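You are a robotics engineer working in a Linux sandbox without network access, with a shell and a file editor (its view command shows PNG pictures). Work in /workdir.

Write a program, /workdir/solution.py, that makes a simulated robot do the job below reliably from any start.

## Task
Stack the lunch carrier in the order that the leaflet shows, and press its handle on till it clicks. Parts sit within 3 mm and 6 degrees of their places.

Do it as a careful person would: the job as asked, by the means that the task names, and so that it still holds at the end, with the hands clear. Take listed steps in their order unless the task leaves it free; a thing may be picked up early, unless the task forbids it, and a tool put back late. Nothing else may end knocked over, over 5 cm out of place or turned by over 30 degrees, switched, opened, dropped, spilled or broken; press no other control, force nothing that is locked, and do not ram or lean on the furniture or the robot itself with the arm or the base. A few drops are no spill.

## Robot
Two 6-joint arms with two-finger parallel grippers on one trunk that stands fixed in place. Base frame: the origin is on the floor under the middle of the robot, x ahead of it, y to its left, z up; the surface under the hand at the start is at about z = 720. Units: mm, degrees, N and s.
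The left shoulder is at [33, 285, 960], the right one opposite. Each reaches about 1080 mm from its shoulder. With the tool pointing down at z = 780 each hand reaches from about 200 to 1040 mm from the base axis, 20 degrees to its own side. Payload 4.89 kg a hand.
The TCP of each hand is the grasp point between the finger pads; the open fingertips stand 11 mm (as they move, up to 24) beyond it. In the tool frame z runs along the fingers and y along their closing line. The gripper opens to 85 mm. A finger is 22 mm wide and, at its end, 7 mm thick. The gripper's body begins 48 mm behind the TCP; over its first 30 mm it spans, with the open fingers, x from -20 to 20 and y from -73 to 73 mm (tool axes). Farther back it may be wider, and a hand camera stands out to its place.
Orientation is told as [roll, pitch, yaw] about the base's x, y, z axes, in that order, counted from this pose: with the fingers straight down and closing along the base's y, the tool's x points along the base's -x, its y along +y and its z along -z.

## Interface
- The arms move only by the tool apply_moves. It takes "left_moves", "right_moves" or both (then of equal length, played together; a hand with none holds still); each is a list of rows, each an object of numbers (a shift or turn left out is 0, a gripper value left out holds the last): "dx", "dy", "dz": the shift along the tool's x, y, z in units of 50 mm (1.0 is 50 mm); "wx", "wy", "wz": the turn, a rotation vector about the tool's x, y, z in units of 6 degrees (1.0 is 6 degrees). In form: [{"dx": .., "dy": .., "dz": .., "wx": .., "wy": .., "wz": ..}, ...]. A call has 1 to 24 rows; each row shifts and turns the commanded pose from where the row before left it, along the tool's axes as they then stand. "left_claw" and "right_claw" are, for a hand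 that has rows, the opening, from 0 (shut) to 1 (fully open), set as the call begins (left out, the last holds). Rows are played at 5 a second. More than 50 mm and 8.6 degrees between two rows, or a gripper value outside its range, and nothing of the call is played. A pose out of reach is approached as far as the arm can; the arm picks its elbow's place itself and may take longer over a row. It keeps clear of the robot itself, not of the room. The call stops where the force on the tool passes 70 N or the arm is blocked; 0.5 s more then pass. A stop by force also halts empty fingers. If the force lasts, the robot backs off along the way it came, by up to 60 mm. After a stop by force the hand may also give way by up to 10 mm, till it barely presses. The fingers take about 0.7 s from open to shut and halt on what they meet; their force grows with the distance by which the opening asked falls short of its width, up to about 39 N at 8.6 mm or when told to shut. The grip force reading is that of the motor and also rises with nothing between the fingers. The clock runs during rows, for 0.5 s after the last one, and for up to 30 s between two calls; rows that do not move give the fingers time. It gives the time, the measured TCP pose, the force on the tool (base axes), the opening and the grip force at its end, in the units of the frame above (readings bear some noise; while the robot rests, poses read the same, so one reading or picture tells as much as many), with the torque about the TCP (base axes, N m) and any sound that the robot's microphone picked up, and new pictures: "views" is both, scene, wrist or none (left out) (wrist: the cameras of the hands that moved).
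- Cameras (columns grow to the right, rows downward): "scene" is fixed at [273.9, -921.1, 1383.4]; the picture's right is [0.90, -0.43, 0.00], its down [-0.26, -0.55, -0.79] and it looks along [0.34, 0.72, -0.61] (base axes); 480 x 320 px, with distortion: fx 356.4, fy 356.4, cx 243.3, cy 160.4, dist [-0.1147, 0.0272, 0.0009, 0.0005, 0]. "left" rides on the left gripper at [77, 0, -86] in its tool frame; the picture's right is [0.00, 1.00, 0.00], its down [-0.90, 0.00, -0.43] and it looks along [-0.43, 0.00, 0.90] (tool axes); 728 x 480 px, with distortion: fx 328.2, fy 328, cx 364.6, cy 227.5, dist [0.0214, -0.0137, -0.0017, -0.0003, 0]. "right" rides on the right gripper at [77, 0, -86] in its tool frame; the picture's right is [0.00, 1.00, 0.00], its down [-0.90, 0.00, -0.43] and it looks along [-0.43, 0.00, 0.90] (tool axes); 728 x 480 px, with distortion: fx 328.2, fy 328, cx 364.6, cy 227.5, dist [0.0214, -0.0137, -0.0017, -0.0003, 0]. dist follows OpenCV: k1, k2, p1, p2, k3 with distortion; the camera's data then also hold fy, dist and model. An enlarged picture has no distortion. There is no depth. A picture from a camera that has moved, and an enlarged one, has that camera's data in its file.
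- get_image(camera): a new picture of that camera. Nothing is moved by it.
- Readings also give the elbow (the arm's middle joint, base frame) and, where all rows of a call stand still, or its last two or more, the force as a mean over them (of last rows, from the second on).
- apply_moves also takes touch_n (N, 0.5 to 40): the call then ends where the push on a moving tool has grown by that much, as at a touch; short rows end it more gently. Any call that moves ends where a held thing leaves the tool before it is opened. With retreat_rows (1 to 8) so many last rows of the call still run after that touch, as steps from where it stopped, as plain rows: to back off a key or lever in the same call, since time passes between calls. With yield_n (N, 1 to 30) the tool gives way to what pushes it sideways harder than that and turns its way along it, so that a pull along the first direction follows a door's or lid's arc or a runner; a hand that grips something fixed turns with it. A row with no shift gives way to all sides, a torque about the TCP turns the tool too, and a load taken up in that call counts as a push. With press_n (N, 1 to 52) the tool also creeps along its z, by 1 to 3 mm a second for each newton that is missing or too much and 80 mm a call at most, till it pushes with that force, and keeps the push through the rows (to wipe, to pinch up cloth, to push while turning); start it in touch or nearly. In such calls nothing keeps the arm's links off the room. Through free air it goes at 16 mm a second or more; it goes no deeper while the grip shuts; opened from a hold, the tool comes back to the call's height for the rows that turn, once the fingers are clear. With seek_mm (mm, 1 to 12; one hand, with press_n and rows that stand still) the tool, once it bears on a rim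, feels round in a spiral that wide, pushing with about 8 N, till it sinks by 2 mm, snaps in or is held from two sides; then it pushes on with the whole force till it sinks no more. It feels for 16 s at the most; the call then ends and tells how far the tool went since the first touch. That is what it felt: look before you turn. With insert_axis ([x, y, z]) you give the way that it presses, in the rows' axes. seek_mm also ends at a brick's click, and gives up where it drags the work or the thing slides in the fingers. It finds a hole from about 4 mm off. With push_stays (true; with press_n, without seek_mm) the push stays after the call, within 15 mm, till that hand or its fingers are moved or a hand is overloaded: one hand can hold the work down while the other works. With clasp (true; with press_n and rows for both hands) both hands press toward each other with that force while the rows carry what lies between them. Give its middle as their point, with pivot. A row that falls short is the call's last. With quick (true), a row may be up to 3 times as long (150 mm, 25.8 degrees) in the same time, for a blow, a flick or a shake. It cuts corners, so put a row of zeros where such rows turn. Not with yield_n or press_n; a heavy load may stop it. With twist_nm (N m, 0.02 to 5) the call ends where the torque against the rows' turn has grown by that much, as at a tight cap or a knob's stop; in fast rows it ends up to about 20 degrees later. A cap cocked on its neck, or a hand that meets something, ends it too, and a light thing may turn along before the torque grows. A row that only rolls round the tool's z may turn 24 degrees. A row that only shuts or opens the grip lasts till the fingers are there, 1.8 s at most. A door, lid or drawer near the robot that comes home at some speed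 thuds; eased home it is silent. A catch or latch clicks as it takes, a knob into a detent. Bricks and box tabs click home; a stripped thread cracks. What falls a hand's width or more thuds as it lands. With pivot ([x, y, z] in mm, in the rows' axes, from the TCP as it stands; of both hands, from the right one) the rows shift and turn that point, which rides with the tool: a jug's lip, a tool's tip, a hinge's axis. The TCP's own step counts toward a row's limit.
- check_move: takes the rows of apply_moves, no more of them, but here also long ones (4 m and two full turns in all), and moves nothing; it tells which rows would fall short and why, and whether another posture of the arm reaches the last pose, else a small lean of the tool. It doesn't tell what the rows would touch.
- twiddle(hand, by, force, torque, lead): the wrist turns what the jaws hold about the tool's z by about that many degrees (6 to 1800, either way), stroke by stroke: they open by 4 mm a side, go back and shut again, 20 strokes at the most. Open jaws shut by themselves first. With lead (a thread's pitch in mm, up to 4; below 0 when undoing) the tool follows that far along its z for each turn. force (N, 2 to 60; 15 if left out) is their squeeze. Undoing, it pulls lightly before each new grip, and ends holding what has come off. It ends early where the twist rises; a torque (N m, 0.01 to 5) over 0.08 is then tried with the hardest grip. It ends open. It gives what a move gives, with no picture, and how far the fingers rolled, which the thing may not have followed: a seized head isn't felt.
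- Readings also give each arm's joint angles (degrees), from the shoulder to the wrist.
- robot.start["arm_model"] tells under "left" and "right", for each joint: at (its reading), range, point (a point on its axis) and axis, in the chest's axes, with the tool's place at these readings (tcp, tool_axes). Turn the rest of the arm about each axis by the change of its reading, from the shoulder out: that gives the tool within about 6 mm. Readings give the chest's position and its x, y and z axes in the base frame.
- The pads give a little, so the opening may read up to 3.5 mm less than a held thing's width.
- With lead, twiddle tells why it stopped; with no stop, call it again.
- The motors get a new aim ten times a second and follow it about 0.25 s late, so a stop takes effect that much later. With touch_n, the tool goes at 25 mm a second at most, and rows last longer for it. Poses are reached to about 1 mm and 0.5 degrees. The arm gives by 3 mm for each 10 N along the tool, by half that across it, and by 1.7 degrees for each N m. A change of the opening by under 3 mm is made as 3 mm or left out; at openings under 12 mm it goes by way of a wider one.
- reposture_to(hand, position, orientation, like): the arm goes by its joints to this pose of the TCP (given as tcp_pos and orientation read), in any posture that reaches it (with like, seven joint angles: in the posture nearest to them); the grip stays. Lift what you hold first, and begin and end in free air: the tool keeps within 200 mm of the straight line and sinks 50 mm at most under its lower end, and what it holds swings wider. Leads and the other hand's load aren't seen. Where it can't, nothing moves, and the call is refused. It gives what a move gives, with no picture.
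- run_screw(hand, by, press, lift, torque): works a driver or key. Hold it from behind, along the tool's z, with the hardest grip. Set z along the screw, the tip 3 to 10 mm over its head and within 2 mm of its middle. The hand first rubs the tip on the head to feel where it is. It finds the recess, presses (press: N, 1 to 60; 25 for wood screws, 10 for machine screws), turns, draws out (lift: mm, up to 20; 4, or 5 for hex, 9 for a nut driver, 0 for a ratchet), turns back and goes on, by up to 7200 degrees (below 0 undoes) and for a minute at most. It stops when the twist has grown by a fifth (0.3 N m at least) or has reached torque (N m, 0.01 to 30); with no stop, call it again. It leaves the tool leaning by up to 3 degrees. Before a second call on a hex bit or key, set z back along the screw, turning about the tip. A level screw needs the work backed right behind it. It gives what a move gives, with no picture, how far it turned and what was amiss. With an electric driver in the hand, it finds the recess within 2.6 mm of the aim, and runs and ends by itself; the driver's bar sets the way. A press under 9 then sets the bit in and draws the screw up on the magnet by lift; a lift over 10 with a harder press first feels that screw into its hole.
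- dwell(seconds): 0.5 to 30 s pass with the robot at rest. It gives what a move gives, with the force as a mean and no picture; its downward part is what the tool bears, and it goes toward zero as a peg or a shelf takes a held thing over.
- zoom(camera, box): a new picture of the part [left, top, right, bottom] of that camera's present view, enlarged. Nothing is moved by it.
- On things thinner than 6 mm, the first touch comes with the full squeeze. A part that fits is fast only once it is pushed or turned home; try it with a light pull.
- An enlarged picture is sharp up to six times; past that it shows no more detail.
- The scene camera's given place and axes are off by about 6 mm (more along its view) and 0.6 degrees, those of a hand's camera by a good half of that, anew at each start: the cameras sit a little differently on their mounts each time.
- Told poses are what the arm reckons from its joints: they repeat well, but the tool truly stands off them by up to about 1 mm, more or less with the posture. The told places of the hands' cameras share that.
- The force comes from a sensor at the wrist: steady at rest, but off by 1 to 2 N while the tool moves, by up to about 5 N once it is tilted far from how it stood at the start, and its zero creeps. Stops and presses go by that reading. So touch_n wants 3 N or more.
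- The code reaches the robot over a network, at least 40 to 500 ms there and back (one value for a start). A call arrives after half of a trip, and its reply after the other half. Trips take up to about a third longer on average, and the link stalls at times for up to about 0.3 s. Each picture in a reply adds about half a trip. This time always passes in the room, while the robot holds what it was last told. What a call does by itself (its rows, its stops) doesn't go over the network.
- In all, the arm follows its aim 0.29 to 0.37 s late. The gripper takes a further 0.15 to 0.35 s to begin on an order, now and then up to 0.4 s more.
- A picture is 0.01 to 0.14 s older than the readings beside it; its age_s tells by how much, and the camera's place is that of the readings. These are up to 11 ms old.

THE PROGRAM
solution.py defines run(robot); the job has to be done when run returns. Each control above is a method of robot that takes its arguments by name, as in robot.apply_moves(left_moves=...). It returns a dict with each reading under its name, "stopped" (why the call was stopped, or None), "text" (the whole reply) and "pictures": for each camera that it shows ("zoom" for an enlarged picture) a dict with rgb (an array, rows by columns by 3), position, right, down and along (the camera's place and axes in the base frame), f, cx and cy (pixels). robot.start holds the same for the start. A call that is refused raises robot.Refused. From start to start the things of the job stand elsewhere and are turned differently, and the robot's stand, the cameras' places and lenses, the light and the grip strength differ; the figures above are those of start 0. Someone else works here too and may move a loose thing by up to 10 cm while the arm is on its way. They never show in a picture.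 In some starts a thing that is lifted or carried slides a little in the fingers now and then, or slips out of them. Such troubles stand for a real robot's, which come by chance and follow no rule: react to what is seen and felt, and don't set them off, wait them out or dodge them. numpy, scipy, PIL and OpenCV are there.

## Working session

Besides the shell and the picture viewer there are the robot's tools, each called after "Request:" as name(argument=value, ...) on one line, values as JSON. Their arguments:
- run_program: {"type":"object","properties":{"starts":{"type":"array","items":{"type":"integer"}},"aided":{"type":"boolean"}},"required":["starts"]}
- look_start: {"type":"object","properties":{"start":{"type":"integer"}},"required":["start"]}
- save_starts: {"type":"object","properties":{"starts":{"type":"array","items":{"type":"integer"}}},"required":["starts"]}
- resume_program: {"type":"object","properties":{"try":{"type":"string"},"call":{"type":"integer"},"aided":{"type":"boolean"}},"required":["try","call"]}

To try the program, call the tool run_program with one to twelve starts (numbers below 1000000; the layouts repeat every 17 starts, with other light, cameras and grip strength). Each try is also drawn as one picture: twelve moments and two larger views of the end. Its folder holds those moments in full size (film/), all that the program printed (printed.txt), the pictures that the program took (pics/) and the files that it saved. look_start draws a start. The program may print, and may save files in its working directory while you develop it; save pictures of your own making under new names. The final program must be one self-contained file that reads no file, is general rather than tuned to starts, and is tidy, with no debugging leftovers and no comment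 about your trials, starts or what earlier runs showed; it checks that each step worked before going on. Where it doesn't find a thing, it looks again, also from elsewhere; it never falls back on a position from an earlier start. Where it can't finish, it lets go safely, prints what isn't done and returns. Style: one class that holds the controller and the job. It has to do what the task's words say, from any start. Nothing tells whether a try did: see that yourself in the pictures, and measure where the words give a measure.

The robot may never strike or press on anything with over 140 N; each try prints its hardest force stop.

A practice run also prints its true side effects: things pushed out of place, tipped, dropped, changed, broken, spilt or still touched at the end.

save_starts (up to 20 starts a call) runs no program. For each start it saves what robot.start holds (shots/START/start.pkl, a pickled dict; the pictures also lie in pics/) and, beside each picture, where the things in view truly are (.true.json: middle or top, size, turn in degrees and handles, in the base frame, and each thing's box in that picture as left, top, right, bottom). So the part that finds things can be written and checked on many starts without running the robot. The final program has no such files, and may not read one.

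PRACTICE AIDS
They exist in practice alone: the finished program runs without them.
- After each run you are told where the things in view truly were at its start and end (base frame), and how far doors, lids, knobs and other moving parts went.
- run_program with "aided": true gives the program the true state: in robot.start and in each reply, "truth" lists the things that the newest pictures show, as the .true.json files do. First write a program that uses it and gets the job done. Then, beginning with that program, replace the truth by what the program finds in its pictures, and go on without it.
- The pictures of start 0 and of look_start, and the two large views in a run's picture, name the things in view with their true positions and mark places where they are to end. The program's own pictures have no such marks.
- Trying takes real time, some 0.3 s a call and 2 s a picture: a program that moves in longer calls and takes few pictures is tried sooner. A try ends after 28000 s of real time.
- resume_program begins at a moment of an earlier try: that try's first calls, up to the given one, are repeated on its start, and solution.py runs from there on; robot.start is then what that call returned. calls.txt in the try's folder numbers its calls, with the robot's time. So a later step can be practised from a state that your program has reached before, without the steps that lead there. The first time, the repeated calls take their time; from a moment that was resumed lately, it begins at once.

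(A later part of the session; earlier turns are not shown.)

Request:
run_program(starts=[56,58,60,61,62,63,64,65,66,67,68,69], aided=true)

```text
start 56: the program ran to its end; ended at 663 s after 264 calls; force stops 0; side effects: none; picture: runs/020_start56/film.png
truly, at the start (base frame, mm): lunch carrier frame middle [809.0, -201.0, 819.0], turned 88.0 degrees; red lunch tin middle [623.0, -291.0, 747.0], turned 118.0 degrees; blue lunch tin middle [903.0, 203.0, 747.0], turned 42.0 degrees; yellow lunch tin middle [840.0, -448.0, 747.0], turned -158.0 degrees; lunch carrier lid middle [645.0, -109.0, 736.0], turned -104.0 degrees; lunch carrier handle middle [759.0, 54.0, 732.0], turned 178.0 degrees
truly, at the end (base frame, mm): lunch carrier frame middle [807.0, -200.0, 819.0], turned 87.0 degrees; red lunch tin middle [806.0, -201.0, 751.0], turned 87.0 degrees; blue lunch tin middle [806.0, -199.0, 800.0], turned 87.0 degrees; yellow lunch tin middle [806.0, -199.0, 849.0], turned -93.0 degrees; lunch carrier lid middle [807.0, -199.0, 888.0], turned -108.0 degrees; lunch carrier handle middle [807.0, -200.0, 929.0], turned -94.0 degrees
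Trouble: the blue slipped out of the right hand.
Trouble: the handle slipped out of the left hand.
Done: red, blue, yellow, lid, handle are stacked, and the handle holds.

start 58: the program ran to its end; ended at 597 s after 271 calls; force stops 0; side effects: none; picture: runs/020_start58/film.png
truly, at the start (base frame, mm): lunch carrier frame middle [744.0, -113.0, 819.0], turned -161.0 degrees; red lunch tin middle [543.0, -349.0, 747.0], turned 172.0 degrees; blue lunch tin middle [914.0, 231.0, 747.0], turned -70.0 degrees; yellow lunch tin middle [759.0, -466.0, 747.0], turned -125.0 degrees; lunch carrier lid middle [584.0, 93.0, 736.0], turned -105.0 degrees; lunch carrier handle middle [804.0, -253.0, 732.0], turned -11.0 degrees
truly, at the end (base frame, mm): lunch carrier frame middle [744.0, -113.0, 819.0], turned -162.0 degrees; red lunch tin middle [744.0, -113.0, 751.0], turned -163.0 degrees; blue lunch tin middle [743.0, -114.0, 800.0], turned -163.0 degrees; yellow lunch tin middle [745.0, -113.0, 849.0], turned -163.0 degrees; lunch carrier lid middle [744.0, -113.0, 887.0], turned -118.0 degrees; lunch carrier handle middle [744.0, -113.0, 929.0], turned -163.0 degrees
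Trouble: the red is no longer where it was.
Trouble: the blue slipped out of the left hand.
Trouble: the yellow slipped out of the right hand.
Trouble: the handle slipped out of the left hand.
Done: red, blue, yellow, lid, handle are stacked, and the handle holds.

start 60: the program ran to its end; ended at 577 s after 240 calls; force stops 0; side effects: none; picture: runs/020_start60/film.png
truly, at the start (base frame, mm): lunch carrier frame middle [754.0, -142.0, 819.0], turned -91.0 degrees; red lunch tin middle [546.0, -387.0, 747.0], turned -64.0 degrees; blue lunch tin middle [807.0, 136.0, 747.0], turned -107.0 degrees; yellow lunch tin middle [838.0, -466.0, 747.0], turned 61.0 degrees; lunch carrier lid middle [545.0, 13.0, 736.0], turned 103.0 degrees; lunch carrier handle middle [877.0, -13.0, 732.0], turned -3.0 degrees
truly, at the end (base frame, mm): lunch carrier frame middle [755.0, -144.0, 819.0], turned -91.0 degrees; red lunch tin middle [756.0, -145.0, 751.0], turned -91.0 degrees; blue lunch tin middle [755.0, -144.0, 800.0], turned -91.0 degrees; yellow lunch tin middle [754.0, -145.0, 849.0], turned 89.0 degrees; lunch carrier lid middle [755.0, -145.0, 887.0], turned 72.0 degrees; lunch carrier handle middle [755.0, -144.0, 929.0], turned 89.0 degrees
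Trouble: the handle slipped out of the left hand.
Trouble: the handle slipped out of the left hand.
Done: red, blue, yellow, lid, handle are stacked, and the handle holds.

start 61: the program ran to its end; ended at 487 s after 219 calls; force stops 0; side effects: none; picture: runs/020_start61/film.png
truly, at the start (base frame, mm): lunch carrier frame middle [777.0, -135.0, 819.0], turned -89.0 degrees; red lunch tin middle [600.0, -389.0, 747.0], turned -102.0 degrees; blue lunch tin middle [661.0, 113.0, 747.0], turned -41.0 degrees; yellow lunch tin middle [794.0, -398.0, 747.0], turned 151.0 degrees; lunch carrier lid middle [596.0, -95.0, 736.0], turned 144.0 degrees; lunch carrier handle middle [856.0, 248.0, 732.0], turned 41.0 degrees; leaflet middle [1005.0, -239.0, 853.0], turned -90.0 degrees
truly, at the end (base frame, mm): lunch carrier frame middle [778.0, -136.0, 819.0], turned -91.0 degrees; red lunch tin middle [778.0, -136.0, 751.0], turned -91.0 degrees; blue lunch tin middle [779.0, -135.0, 800.0], turned -91.0 degrees; yellow lunch tin middle [779.0, -137.0, 849.0], turned -91.0 degrees; lunch carrier lid middle [778.0, -137.0, 887.0], turned 143.0 degrees; lunch carrier handle middle [778.0, -136.0, 929.0], turned 89.0 degrees
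Trouble: the blue is no longer where it was.
Done: red, blue, yellow, lid, handle are stacked, and the handle holds.

start 62: the program ran to its end; ended at 641 s after 260 calls; force stops 0; side effects: none; picture: runs/020_start62/film.png
truly, at the start (base frame, mm): lunch carrier frame middle [689.0, -286.0, 819.0], turned 83.0 degrees; red lunch tin middle [507.0, -375.0, 747.0], turned -130.0 degrees; blue lunch tin middle [702.0, 152.0, 747.0], turned -1.0 degrees; yellow lunch tin middle [670.0, -624.0, 747.0], turned 118.0 degrees; lunch carrier lid middle [507.0, 32.0, 736.0], turned -103.0 degrees; lunch carrier handle middle [680.0, -17.0, 732.0], turned -141.0 degrees; leaflet middle [914.0, -200.0, 853.0], turned -90.0 degrees
truly, at the end (base frame, mm): lunch carrier frame middle [695.0, -285.0, 819.0], turned 83.0 degrees; red lunch tin middle [695.0, -286.0, 751.0], turned -97.0 degrees; blue lunch tin middle [696.0, -285.0, 800.0], turned -97.0 degrees; yellow lunch tin middle [696.0, -285.0, 849.0], turned 83.0 degrees; lunch carrier lid middle [695.0, -285.0, 887.0], turned -143.0 degrees; lunch carrier handle middle [695.0, -285.0, 929.0], turned 83.0 degrees
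Trouble: the red slipped out of the right hand.
Trouble: the red slipped out of the right hand.
Trouble: the lid slipped out of the right hand.
Trouble: the handle slipped out of the left hand.
Done: red, blue, yellow, lid, handle are stacked, and the handle holds.

start 63: the program ran to its end; ended at 467 s after 220 calls; force stops 0; side effects: none; picture: runs/020_start63/film.png
truly, at the start (base frame, mm): lunch carrier frame middle [749.0, -210.0, 819.0], turned -113.0 degrees; red lunch tin middle [665.0, -524.0, 747.0], turned 33.0 degrees; blue lunch tin middle [833.0, 195.0, 747.0], turned 126.0 degrees; yellow lunch tin middle [956.0, -468.0, 747.0], turned -96.0 degrees; lunch carrier lid middle [536.0, -19.0, 736.0], turned -140.0 degrees; lunch carrier handle middle [813.0, -65.0, 732.0], turned 6.0 degrees
truly, at the end (base frame, mm): lunch carrier frame middle [752.0, -210.0, 819.0], turned -115.0 degrees; red lunch tin middle [753.0, -210.0, 751.0], turned 65.0 degrees; blue lunch tin middle [752.0, -210.0, 800.0], turned 65.0 degrees; yellow lunch tin middle [752.0, -211.0, 849.0], turned -115.0 degrees; lunch carrier lid middle [753.0, -210.0, 887.0], turned -165.0 degrees; lunch carrier handle middle [752.0, -210.0, 929.0], turned 65.0 degrees
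Trouble: the blue slipped out of the right hand.
Done: red, blue, yellow, lid, handle are stacked, and the handle holds.

start 64: the program ran to its end; ended at 507 s after 222 calls; force stops 0; side effects: none; picture: runs/020_start64/film.png
truly, at the start (base frame, mm): lunch carrier frame middle [830.0, -274.0, 819.0], turned -85.0 degrees; red lunch tin middle [661.0, -238.0, 747.0], turned 73.0 degrees; blue lunch tin middle [789.0, 267.0, 747.0], turned 173.0 degrees; yellow lunch tin middle [827.0, -526.0, 747.0], turned -96.0 degrees; lunch carrier lid middle [704.0, -58.0, 736.0], turned -79.0 degrees; lunch carrier handle middle [838.0, 45.0, 732.0], turned 92.0 degrees
truly, at the end (base frame, mm): lunch carrier frame middle [831.0, -274.0, 819.0], turned -85.0 degrees; red lunch tin middle [832.0, -274.0, 751.0], turned 95.0 degrees; blue lunch tin middle [831.0, -274.0, 800.0], turned 95.0 degrees; yellow lunch tin middle [832.0, -273.0, 849.0], turned -85.0 degrees; lunch carrier lid middle [832.0, -273.0, 887.0], turned -104.0 degrees; lunch carrier handle middle [831.0, -274.0, 929.0], turned 94.0 degrees
Done: red, blue, yellow, lid, handle are stacked, and the handle holds.

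start 65: the program ran to its end; ended at 810 s after 309 calls; force stops 0; side effects: none; picture: runs/020_start65/film.png
truly, at the start (base frame, mm): lunch carrier frame middle [587.0, -254.0, 819.0], turned 91.0 degrees; red lunch tin middle [760.0, -331.0, 747.0], turned 140.0 degrees; blue lunch tin middle [712.0, 222.0, 747.0], turned -34.0 degrees; yellow lunch tin middle [690.0, -602.0, 747.0], turned -133.0 degrees; lunch carrier lid middle [564.0, 32.0, 736.0], turned 15.0 degrees; lunch carrier handle middle [783.0, -87.0, 732.0], turned -82.0 degrees; leaflet middle [992.0, -217.0, 853.0], turned -92.0 degrees
truly, at the end (base frame, mm): lunch carrier frame middle [585.0, -254.0, 819.0], turned 91.0 degrees; red lunch tin middle [585.0, -253.0, 751.0], turned 91.0 degrees; blue lunch tin middle [584.0, -253.0, 800.0], turned -89.0 degrees; yellow lunch tin middle [584.0, -254.0, 849.0], turned -89.0 degrees; lunch carrier lid middle [583.0, -254.0, 887.0], turned -11.0 degrees; lunch carrier handle middle [585.0, -254.0, 929.0], turned 91.0 degrees
Trouble: the blue slipped out of the right hand.
Trouble: the blue slipped out of the right hand.
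Trouble: the handle slipped out of the right hand.
Trouble: the handle cannot be made out in the right hand.
Trouble: the handle slipped out of the right hand.
Done: red, blue, yellow, lid, handle are stacked, and the handle holds.

start 66: the program ran to its end; ended at 468 s after 221 calls; force stops 0; side effects: none; picture: runs/020_start66/film.png
truly, at the start (base frame, mm): lunch carrier frame middle [859.0, -224.0, 819.0], turned -64.0 degrees; red lunch tin middle [654.0, -446.0, 747.0], turned -51.0 degrees; blue lunch tin middle [827.0, 228.0, 747.0], turned -29.0 degrees; yellow lunch tin middle [859.0, -610.0, 747.0], turned 28.0 degrees; lunch carrier lid middle [626.0, -241.0, 736.0], turned 147.0 degrees; lunch carrier handle middle [692.0, -47.0, 732.0], turned 50.0 degrees
truly, at the end (base frame, mm): lunch carrier frame middle [855.0, -225.0, 819.0], turned -64.0 degrees; red lunch tin middle [855.0, -224.0, 751.0], turned -64.0 degrees; blue lunch tin middle [854.0, -224.0, 800.0], turned -64.0 degrees; yellow lunch tin middle [855.0, -224.0, 849.0], turned 116.0 degrees; lunch carrier lid middle [855.0, -224.0, 887.0], turned 143.0 degrees; lunch carrier handle middle [855.0, -225.0, 929.0], turned -64.0 degrees
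Done: red, blue, yellow, lid, handle are stacked, and the handle holds.

start 67: the program ran to its end; ended at 682 s after 316 calls; force stops 0; side effects: none; picture: runs/020_start67/film.png
truly, at the start (base frame, mm): lunch carrier frame middle [673.0, -184.0, 819.0], turned 158.0 degrees; red lunch tin middle [715.0, -520.0, 747.0], turned 107.0 degrees; blue lunch tin middle [886.0, 148.0, 747.0], turned 90.0 degrees; yellow lunch tin middle [943.0, -537.0, 747.0], turned -87.0 degrees; lunch carrier lid middle [684.0, 63.0, 736.0], turned -175.0 degrees; lunch carrier handle middle [839.0, -90.0, 732.0], turned -94.0 degrees
truly, at the end (base frame, mm): lunch carrier frame middle [672.0, -185.0, 819.0], turned 153.0 degrees; red lunch tin middle [672.0, -185.0, 751.0], turned 153.0 degrees; blue lunch tin middle [671.0, -184.0, 800.0], turned -27.0 degrees; yellow lunch tin middle [672.0, -185.0, 849.0], turned -27.0 degrees; lunch carrier lid middle [672.0, -185.0, 887.0], turned 155.0 degrees; lunch carrier handle middle [672.0, -185.0, 929.0], turned 154.0 degrees
Trouble: the blue slipped out of the left hand.
Trouble: the yellow slipped out of the right hand.
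Trouble: the yellow slipped out of the right hand.
Trouble: the yellow is no longer where it was.
Trouble: the yellow slipped out of the right hand.
Trouble: the handle slipped out of the left hand.
Trouble: the handle slipped out of the left hand.
Trouble: the handle slipped out of the left hand.
Done: red, blue, yellow, lid, handle are stacked, and the handle holds.

start 68: the program ran to its end; ended at 428 s after 206 calls; force stops 0; side effects: none; picture: runs/020_start68/film.png
truly, at the start (base frame, mm): lunch carrier frame middle [791.0, -210.0, 819.0], turned -150.0 degrees; red lunch tin middle [587.0, -283.0, 747.0], turned -121.0 degrees; blue lunch tin middle [805.0, 66.0, 747.0], turned 28.0 degrees; yellow lunch tin middle [695.0, -519.0, 747.0], turned 49.0 degrees; lunch carrier lid middle [591.0, -17.0, 736.0], turned 177.0 degrees; lunch carrier handle middle [814.0, -73.0, 745.0], turned -16.0 degrees
truly, at the end (base frame, mm): lunch carrier frame middle [792.0, -211.0, 819.0], turned -147.0 degrees; red lunch tin middle [793.0, -211.0, 751.0], turned -147.0 degrees; blue lunch tin middle [792.0, -212.0, 800.0], turned 33.0 degrees; yellow lunch tin middle [794.0, -212.0, 849.0], turned 33.0 degrees; lunch carrier lid middle [793.0, -212.0, 887.0], turned 149.0 degrees; lunch carrier handle middle [792.0, -211.0, 929.0], turned 33.0 degrees
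Trouble: the blue slipped out of the right hand.
Done: red, blue, yellow, lid, handle are stacked, and the handle holds.

start 69: the program ran to its end; ended at 421 s after 174 calls; force stops 0; side effects: none; picture: runs/020_start69/film.png
truly, at the start (base frame, mm): lunch carrier frame middle [756.0, -235.0, 819.0], turned 163.0 degrees; red lunch tin middle [636.0, -453.0, 747.0], turned -159.0 degrees; blue lunch tin middle [557.0, 64.0, 747.0], turned 125.0 degrees; yellow lunch tin middle [909.0, -499.0, 747.0], turned -86.0 degrees; lunch carrier lid middle [764.0, -15.0, 736.0], turned 48.0 degrees; lunch carrier handle middle [604.0, -242.0, 732.0], turned -88.0 degrees
truly, at the end (base frame, mm): lunch carrier frame middle [756.0, -234.0, 819.0], turned 163.0 degrees; red lunch tin middle [756.0, -234.0, 751.0], turned 163.0 degrees; blue lunch tin middle [590.0, -177.0, 757.0], turned 139.0 degrees; yellow lunch tin middle [909.0, -499.0, 747.0], turned -86.0 degrees; lunch carrier lid middle [764.0, -15.0, 736.0], turned 48.0 degrees; lunch carrier handle middle [631.0, -249.0, 732.0], turned -108.0 degrees
Trouble: the blue slipped out of the right hand.
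Trouble: the blue slipped out of the right hand.
Trouble: the blue is no longer where it was.
Trouble: the blue is no longer where it was.
Trouble: the blue is no longer where it was.
Trouble: the blue is no longer where it was.
Trouble: the blue is no longer where it was.
Trouble: the blue is no longer where it was.
Trouble: the blue is no longer where it was.
Trouble: the blue is no longer where it was.
Not done. Still to fit: blue, yellow, lid, handle.
```

```bash
cd /workdir; ls runs/020_start69 | head -50; cat runs/020_start69/printed.txt | tail -40; echo; cat runs/020_start69/log.txt | tail -120
```

```text
calls.txt
film
film.png
log.txt
pics
printed.txt
solution.py
v001.pkl
v002.pkl
v003.pkl
v004.pkl
v005.pkl
v006.pkl
v007.pkl
v008.pkl
v009.pkl
v010.pkl
v011.pkl
v012.pkl
v013.pkl
v014.pkl
v015.pkl
v016.pkl
v017.pkl
v018.pkl
v019.pkl
v020.pkl
v021.pkl
v022.pkl
v023.pkl
v024.pkl
v025.pkl
v026.pkl
v027.pkl
v028.pkl
v029.pkl
v030.pkl
v031.pkl
v032.pkl
v033.pkl
v034.pkl
v035.pkl
v036.pkl
v037.pkl
v038.pkl
v039.pkl
v040.pkl
v041.pkl
v042.pkl
v043.pkl
Trouble: the blue slipped out of the right hand.
Trouble: the blue slipped out of the right hand.
Trouble: the blue is no longer where it was.
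Trouble: the blue is no longer where it was.
Trouble: the blue is no longer where it was.
Trouble: the blue is no longer where it was.
Trouble: the blue is no longer where it was.
Trouble: the blue is no longer where it was.
Trouble: the blue is no longer where it was.
Trouble: the blue is no longer where it was.
Not done. Still to fit: blue, yellow, lid, handle.

    fit confirm ['red'] merit 0.81 d [ 4.18 -2.84  3.27 -0.02 -0.04  1.93] at [ 587.47 -176.19  723.27  141.37    0.05] turn 0.70
    fit take_stock ['red'] merit 0.82 d [-1.62  0.67 -0.15 -0.01  0.    0.44] at [ 906.17 -499.2   719.85   94.13    0.01] turn 0.68
    fit take_stock carrier merit 0.74 d [-1.24 -0.22 -0.26 -0.05  0.02 -0.08] at [ 753.94 -235.39  719.74  163.17    0.05] turn 0.69
  t=292.4 r take/approach/travel n=12 [553.7, -218.3, 856.5] [-0.2, 0.1, -38.4] err 0.7 0.35 F [-0.1, 0.6, 0.4] w 22.1 {'right_claw': 0.25882352941176473}  
VIEW 47 right t=292.4 by look_at approach
    fit confirm ['red'] merit 0.50 d [-2.34  0.9   1.52 -0.01 -0.04 -0.82] at [ 585.13 -175.3   721.52  140.55    0.04] turn 0.12
PRINT Trouble: the blue is no longer where it was.
  t=295.2 r install/clear_hands/line n=5 [553.2, -218.3, 906.0] [0.0, 0.0, -38.4] err 0.6 0.18 F [-0.2, 0.1, 0.3] w 22.1   
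  t=298.6 r find/go_to_see/travel n=12 [749.5, -232.5, 1021.5] [0.1, 7.8, -30.2] err 1.1 0.24 F [-0.5, 0.1, 0.3] w 22.1   
VIEW 48 right t=298.6 by find install
    fit confirm carrier merit 0.83 d [-0.49  0.38 -0.24  0.01  0.11 -0.29] at [ 754.68 -234.78  719.76  162.96    0.11] turn 0.72
    fit take_stock ['red'] merit 0.82 d [-8.01  0.8  -0.98  0.01  0.01 -1.79] at [ 579.46 -175.39  719.02  139.58    0.02] turn 0.89
    fit take_stock ['lid'] merit 0.94 d [ 0.6   0.53 -2.1  -0.    0.01  0.  ] at [763.8  -13.87 717.9    0.     0.01] turn 1.00
  t=302.1 r find/go_to_see/travel n=8 [582.2, -174.6, 1026.0] [0.0, 8.0, -20.2] err 0.4 0.01 F [-0.4, 0.1, 0.1] w 22.1   
VIEW 49 right t=302.1 by find fetch
    fit confirm ['red'] merit 0.81 d [-1.54 -0.07  8.61 -0.03 -0.08 -1.61] at [ 585.93 -176.26  728.61  139.76    0.09] turn 0.63
    fit take_stock ['lid'] merit 0.97 d [-0.42 -0.78 -0.44 -0.    0.   -0.  ] at [762.78 -15.18 719.56  -0.     0.  ] turn 1.00
    fit take_stock carrier merit 0.61 d [-1.4  -0.05  0.18  0.05  0.11  0.14] at [ 753.28 -234.83  720.18  163.1     0.12] turn 0.59
  t=306.2 r take/approach/travel n=8 [620.4, -135.5, 861.5] [0.1, -0.1, -40.3] err 0.5 0.09 F [-0.3, 0.4, 0.6] w 22.1 {'right_claw': 0.25882352941176473}  
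VIEW 50 right t=306.2 by look_at approach
    fit confirm ['red'] merit 0.59 d [-0.18  1.24  2.07 -0.07 -0.04 -2.3 ] at [ 585.75 -175.02  722.07  137.45    0.08] turn 0.41
PRINT Trouble: the blue is no longer where it was.
  t=309.2 r install/clear_hands/line n=6 [620.0, -135.4, 911.8] [0.1, -0.1, -40.4] err 0.7 0.15 F [-0.1, 0.4, 0.2] w 22.1   
  t=313.7 r find/go_to_see/travel n=18 [752.6, -239.3, 1021.5] [0.3, 8.0, 60.0] err 0.9 0.30 F [-0.2, 0.5, 0.1] w 22.1   
VIEW 51 right t=313.7 by find install
    fit confirm carrier merit 0.77 d [ 0.55 -0.48 -0.7  -0.1   0.02  0.24] at [ 755.23 -235.26  719.3   163.21    0.1 ] turn 0.66
    fit take_stock ['red'] merit 0.87 d [-0.07  0.66  0.59 -0.03 -0.01 -0.05] at [ 907.72 -499.21  720.59   93.64    0.03] turn 0.74
    fit take_stock ['red'] merit 0.54 d [ 2.08 -0.92  3.02  0.03  0.02 -1.45] at [ 588.01 -177.19  723.02  138.3     0.04] turn 0.31
  IDENT blue MISSING  ([590.0, -177.0, 757.0], 139.0, 12)
  cpu 0.6
  t=318.5 r find/go_to_see/travel n=8 [584.2, -181.7, 1030.4] [0.0, 7.8, 70.0] err 0.8 0.25 F [0.2, 0.4, 0.5] w 22.1   
VIEW 52 right t=318.5 by find fetch
    fit confirm ['red'] merit 0.80 d [ 2.06  1.12  0.12 -0.02 -0.02  1.9 ] at [ 587.99 -175.14  720.12  141.65    0.02] turn 0.79
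    fit take_stock carrier merit 0.80 d [-0.81  0.02  0.55 -0.14  0.06 -0.09] at [ 754.42 -235.24  720.55  163.12    0.15] turn 0.74
  t=322.5 r take/approach/travel n=13 [554.6, -218.0, 852.1] [0.2, 0.0, 141.6] err 0.9 0.21 F [0.1, 0.6, 0.5] w 22.1 {'right_claw': 0.25882352941176473}  
VIEW 53 right t=322.5 by look_at approach
    fit confirm ['red'] merit 0.39 d [-2.52 -0.99  2.3  -0.01 -0.01  1.05] at [ 585.47 -176.13  722.3   142.7     0.02] turn 0.07
PRINT Trouble: the blue is no longer where it was.
  t=325.4 r install/clear_hands/line n=6 [554.8, -217.8, 902.2] [0.2, 0.0, 141.6] err 0.5 0.16 F [-0.3, 0.5, 0.2] w 22.1   
  t=334.2 r find/go_to_see/travel n=34 [753.1, -230.0, 1022.0] [-0.2, 7.9, -74.8] err 0.7 0.42 F [-0.2, 0.4, 0.4] w 22.1   
VIEW 54 right t=334.2 by find install
    fit confirm carrier merit 0.82 d [-0.7   1.08 -0.53  0.16  0.05 -0.54] at [ 754.53 -234.18  719.47  162.67    0.17] turn 0.69
    fit take_stock ['red'] merit 0.65 d [-5.31 -0.52  0.81 -0.01 -0.   -7.03] at [ 582.69 -175.66  720.81  134.63    0.01] turn 0.43
  t=338.3 r find/go_to_see/travel n=8 [585.9, -170.5, 1022.6] [0.2, 7.9, -65.3] err 0.3 0.29 F [-0.2, 0.5, 0.7] w 22.1   
VIEW 55 right t=338.3 by find fetch
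    fit confirm ['red'] merit 0.84 d [-2.83  0.48 11.09 -0.17 -0.12 -3.6 ] at [ 585.16 -174.66  731.09  138.05    0.2 ] turn 0.66
    fit take_stock ['lid'] merit 0.98 d [-0.54  0.    0.34  0.01 -0.02  0.  ] at [762.66 -14.4  720.34   0.     0.03] turn 1.00
  t=346.9 r take/approach/travel n=29 [549.7, -214.6, 863.7] [0.0, 0.2, 138.2] err 0.7 0.16 F [0.0, 0.3, 1.0] w 22.1 {'right_claw': 0.25882352941176473}  
VIEW 56 right t=346.9 by look_at approach
    fit confirm ['red'] merit 0.52 d [-2.19  1.74 -1.76 -0.02 -0.01  2.06] at [ 582.97 -172.91  718.24  140.11    0.02] turn 0.37
PRINT Trouble: the blue is no longer where it was.
  t=349.8 r install/clear_hands/line n=6 [548.9, -214.5, 913.3] [0.0, 0.2, 138.2] err 0.5 0.12 F [0.2, 0.0, 0.2] w 22.1   
  t=353.0 r find/go_to_see/travel n=11 [756.0, -239.1, 1021.7] [0.1, 8.2, 105.0] err 0.4 0.22 F [0.2, 0.2, 0.3] w 22.1   
VIEW 57 right t=353.0 by find install
    fit confirm carrier merit 0.76 d [ 1.1  -0.39 -1.95 -0.   -0.12  0.38] at [ 755.63 -234.57  718.05  163.04    0.12] turn 0.63
    fit take_stock ['red'] merit 0.41 d [ 0.92 -0.54 -1.05 -0.05 -0.06 -0.37] at [ 586.08 -175.19  718.95  137.68    0.08] turn 0.22
  IDENT blue MISSING  ([590.0, -177.0, 757.0], 139.0, 12)
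  cpu 0.7
  t=357.6 r find/go_to_see/travel n=8 [587.9, -179.1, 1033.4] [0.0, 8.2, 115.0] err 0.6 0.20 F [0.3, 0.2, 0.4] w 22.1   
VIEW 58 right t=357.6 by find fetch
    fit confirm ['red'] merit 0.74 d [ 1.55 -0.25  0.06 -0.02 -0.03  1.83] at [ 586.71 -174.91  720.06  139.88    0.04] turn 0.55
    fit take_stock ['lid'] merit 0.97 d [ 1.6  -0.41 -0.86  0.01 -0.01  0.  ] at [764.8  -14.81 719.14   0.     0.01] turn 1.00
    fit take_stock carrier merit 0.82 d [-0.08 -0.14  0.38 -0.12 -0.07 -0.04] at [ 755.56 -234.71  720.38  163.01    0.14] turn 0.74
  t=364.2 r take/approach/travel n=23 [552.1, -215.3, 852.7] [0.0, -0.2, -40.2] err 0.8 0.18 F [-0.2, 0.4, 0.6] w 22.1 {'right_claw': 0.25882352941176473}  
VIEW 59 right t=364.2 by look_at approach
    fit confirm ['red'] merit 0.52 d [-1.34 -0.34  0.59 -0.   -0.01  0.45] at [ 585.37 -175.25  720.59  140.33    0.01] turn 0.13
  t=368.3 r feel_towards/<genexpr>/line n=12 [551.7, -216.3, 806.8] [0.0, -0.1, -40.2] err 0.9 0.13 F [-0.6, 0.6, 1.0] w 22.1 {'touch_n': 4}  
VIEW 60 right t=368.3 by look_at approach
    fit confirm ['red'] merit 0.47 d [-0.86 -1.33  5.6  -0.01  0.02  2.72] at [ 585.85 -176.24  725.6   142.6     0.02] turn 0.51
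PRINT Trouble: the blue is no longer where it was.
  t=371.4 r install/clear_hands/line n=6 [551.8, -215.8, 857.0] [0.1, 0.3, -40.2] err 0.5 0.34 F [0.1, 0.6, 0.3] w 22.1   
  t=375.2 r find/go_to_see/travel n=14 [750.7, -235.8, 1019.7] [0.1, 8.3, 15.0] err 0.9 0.32 F [-0.4, 0.5, 0.3] w 22.1   
VIEW 61 right t=375.2 by find install
    fit confirm carrier merit 0.82 d [-0.42 -0.52 -0.9   0.01  0.05 -0.05] at [ 755.22 -235.09  719.1   163.      0.05] turn 0.62
    fit take_stock ['red'] merit 0.84 d [-0.07  0.39 -0.71 -0.02  0.01  0.09] at [ 907.72 -499.49  719.29   93.78    0.03] turn 0.72
    fit take_stock ['red'] merit 0.72 d [-3.55  1.65  0.4  -0.03 -0.02 -0.57] at [ 583.16 -173.26  720.4   139.31    0.04] turn 0.61
    fit take_stock ['lid'] merit 0.92 d [ 0.85  0.07 -2.48 -0.02  0.02  0.  ] at [764.05 -14.33 717.52   0.     0.03] turn 1.00
  t=379.3 r find/go_to_see/travel n=8 [582.3, -177.2, 1022.0] [0.2, 8.0, 25.0] err 0.7 0.20 F [0.4, 0.1, 0.7] w 22.1   
VIEW 62 right t=379.3 by find fetch
    fit confirm ['red'] merit 0.81 d [ 1.14 -1.09  3.12 -0.02 -0.04  1.41] at [ 587.85 -176.    723.12  141.29    0.04] turn 0.68
    fit take_stock ['red'] merit 0.82 d [-1.12  0.74 -0.11 -0.01 -0.    0.28] at [ 906.67 -499.13  719.89   93.97    0.01] turn 0.67
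  t=383.9 r take/approach/travel n=12 [554.2, -217.9, 855.2] [0.0, 0.1, -38.8] err 0.5 0.17 F [-0.4, 0.6, 1.0] w 22.1 {'right_claw': 0.25882352941176473}  
VIEW 63 right t=383.9 by look_at approach
    fit confirm ['red'] merit 0.50 d [-2.69  0.74  1.97 -0.02 -0.07 -0.74] at [ 585.16 -175.27  721.97  140.54    0.07] turn 0.09
PRINT Trouble: the blue is no longer where it was.
  t=386.9 r install/clear_hands/line n=6 [554.2, -217.5, 904.9] [0.1, 0.1, -38.8] err 0.8 0.15 F [0.0, 0.4, 0.4] w 22.1   
  t=390.2 r find/go_to_see/travel n=12 [750.0, -232.8, 1021.4] [0.1, 8.0, -30.2] err 0.7 0.14 F [-0.6, 0.1, 0.8] w 22.1   
VIEW 64 right t=390.2 by find install
    fit confirm carrier merit 0.85 d [-0.69  0.22 -0.16  0.01  0.12 -0.  ] at [ 754.53 -234.88  719.84  163.      0.12] turn 0.74
    fit take_stock ['red'] merit 0.82 d [-8.4   0.49  0.56 -0.01  0.   -1.69] at [ 579.46 -175.52  720.56  139.6     0.01] turn 0.88
    fit take_stock ['lid'] merit 0.94 d [ 0.42  0.25 -2.09 -0.    0.    0.  ] at [763.62 -14.15 717.91   0.     0.  ] turn 1.00
  t=393.8 r find/go_to_see/travel n=8 [582.7, -174.4, 1025.3] [0.0, 7.8, -20.2] err 0.4 0.20 F [-0.1, 0.2, 0.7] w 22.1   
VIEW 65 right t=393.8 by find fetch
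    fit confirm ['red'] merit 0.81 d [-2.03 -0.57  8.64 -0.03 -0.08 -1.81] at [ 585.82 -176.58  728.64  139.47    0.09] turn 0.70
    fit take_stock ['lid'] merit 0.98 d [-0.56 -1.19 -0.4  -0.    0.01 -0.  ] at [762.64 -15.59 719.6   -0.     0.01] turn 1.00
    fit take_stock carrier merit 0.59 d [-1.33 -0.24  0.21  0.04  0.11  0.13] at [ 753.2  -235.11  720.21  163.13    0.12] turn 0.59
  t=398.0 r take/approach/travel n=8 [550.8, -217.5, 861.5] [0.0, -0.1, -40.6] err 0.3 0.08 F [-0.1, 0.6, 1.4] w 22.1 {'right_claw': 0.25882352941176473}  
VIEW 66 right t=398.0 by look_at approach
    fit confirm ['red'] merit 0.52 d [-0.67  1.14  1.98 -0.03 -0.06  1.  ] at [ 585.15 -175.44  721.98  140.47    0.07] turn 0.12
PRINT Trouble: the blue is no longer where it was.
  t=400.8 r install/clear_hands/line n=5 [550.6, -217.4, 911.5] [0.0, -0.1, -40.6] err 0.2 0.06 F [0.0, 0.5, 0.7] w 22.1   
  t=404.9 r find/go_to_see/travel n=16 [752.6, -239.3, 1021.7] [-0.2, 8.1, 60.0] err 0.9 0.25 F [-0.1, 0.1, 0.7] w 22.1   
VIEW 67 right t=404.9 by find install
    fit confirm carrier merit 0.76 d [ 0.79 -0.03 -0.31 -0.08 -0.01  0.14] at [ 755.32 -234.91  719.69  163.13    0.08] turn 0.64
    fit take_stock ['red'] merit 0.86 d [ 0.28  0.9   0.68 -0.04 -0.01 -0.05] at [ 908.07 -498.97  720.68   93.64    0.04] turn 0.72
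    fit take_stock ['red'] merit 0.53 d [ 1.99 -0.25  2.96  0.03  0.01 -0.72] at [ 587.81 -176.82  722.96  138.75    0.04] turn 0.30
  IDENT blue MISSING  ([590.0, -177.0, 757.0], 139.0, 12)
  cpu 0.6
  t=409.6 r find/go_to_see/travel n=8 [584.1, -181.6, 1030.6] [0.1, 7.8, 69.6] err 0.5 0.33 F [0.4, 0.2, 0.7] w 22.1   
VIEW 68 right t=409.6 by find fetch
    fit confirm ['red'] merit 0.80 d [ 2.39  1.58  0.03 -0.01 -0.02  2.22] at [ 588.21 -174.99  720.03  141.69    0.02] turn 0.76
    fit take_stock carrier merit 0.80 d [-0.72 -0.26  0.69 -0.14  0.07 -0.01] at [ 754.61 -235.17  720.69  163.13    0.15] turn 0.74
  t=414.4 r take/approach/travel n=17 [555.5, -217.8, 852.9] [-0.1, 0.1, -38.1] err 0.9 0.26 F [-0.4, 0.4, 1.3] w 22.1 {'right_claw': 0.25882352941176473}  
VIEW 69 right t=414.4 by look_at approach
    fit confirm ['red'] merit 0.52 d [-2.97 -0.41  1.61 -0.01 -0.05 -1.18] at [ 585.24 -175.4   721.61  140.52    0.05] turn 0.14
PRINT Trouble: the blue is no longer where it was.
PRINT Not done. Still to fit: blue, yellow, lid, handle.
  t=417.3 r attempt/clear_hands/line n=5 [554.9, -217.4, 902.4] [-0.1, 0.1, -38.0] err 0.3 0.28 F [-0.2, 0.3, 0.4] w 22.1   
  t=420.8 r attempt/park/travel n=13 [430.1, -519.8, 1059.5] [0.0, -0.2, 0.0] err 0.5 0.20 F [-0.3, 0.6, 0.8] w 22.1   
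CPU total 82.996765488
```

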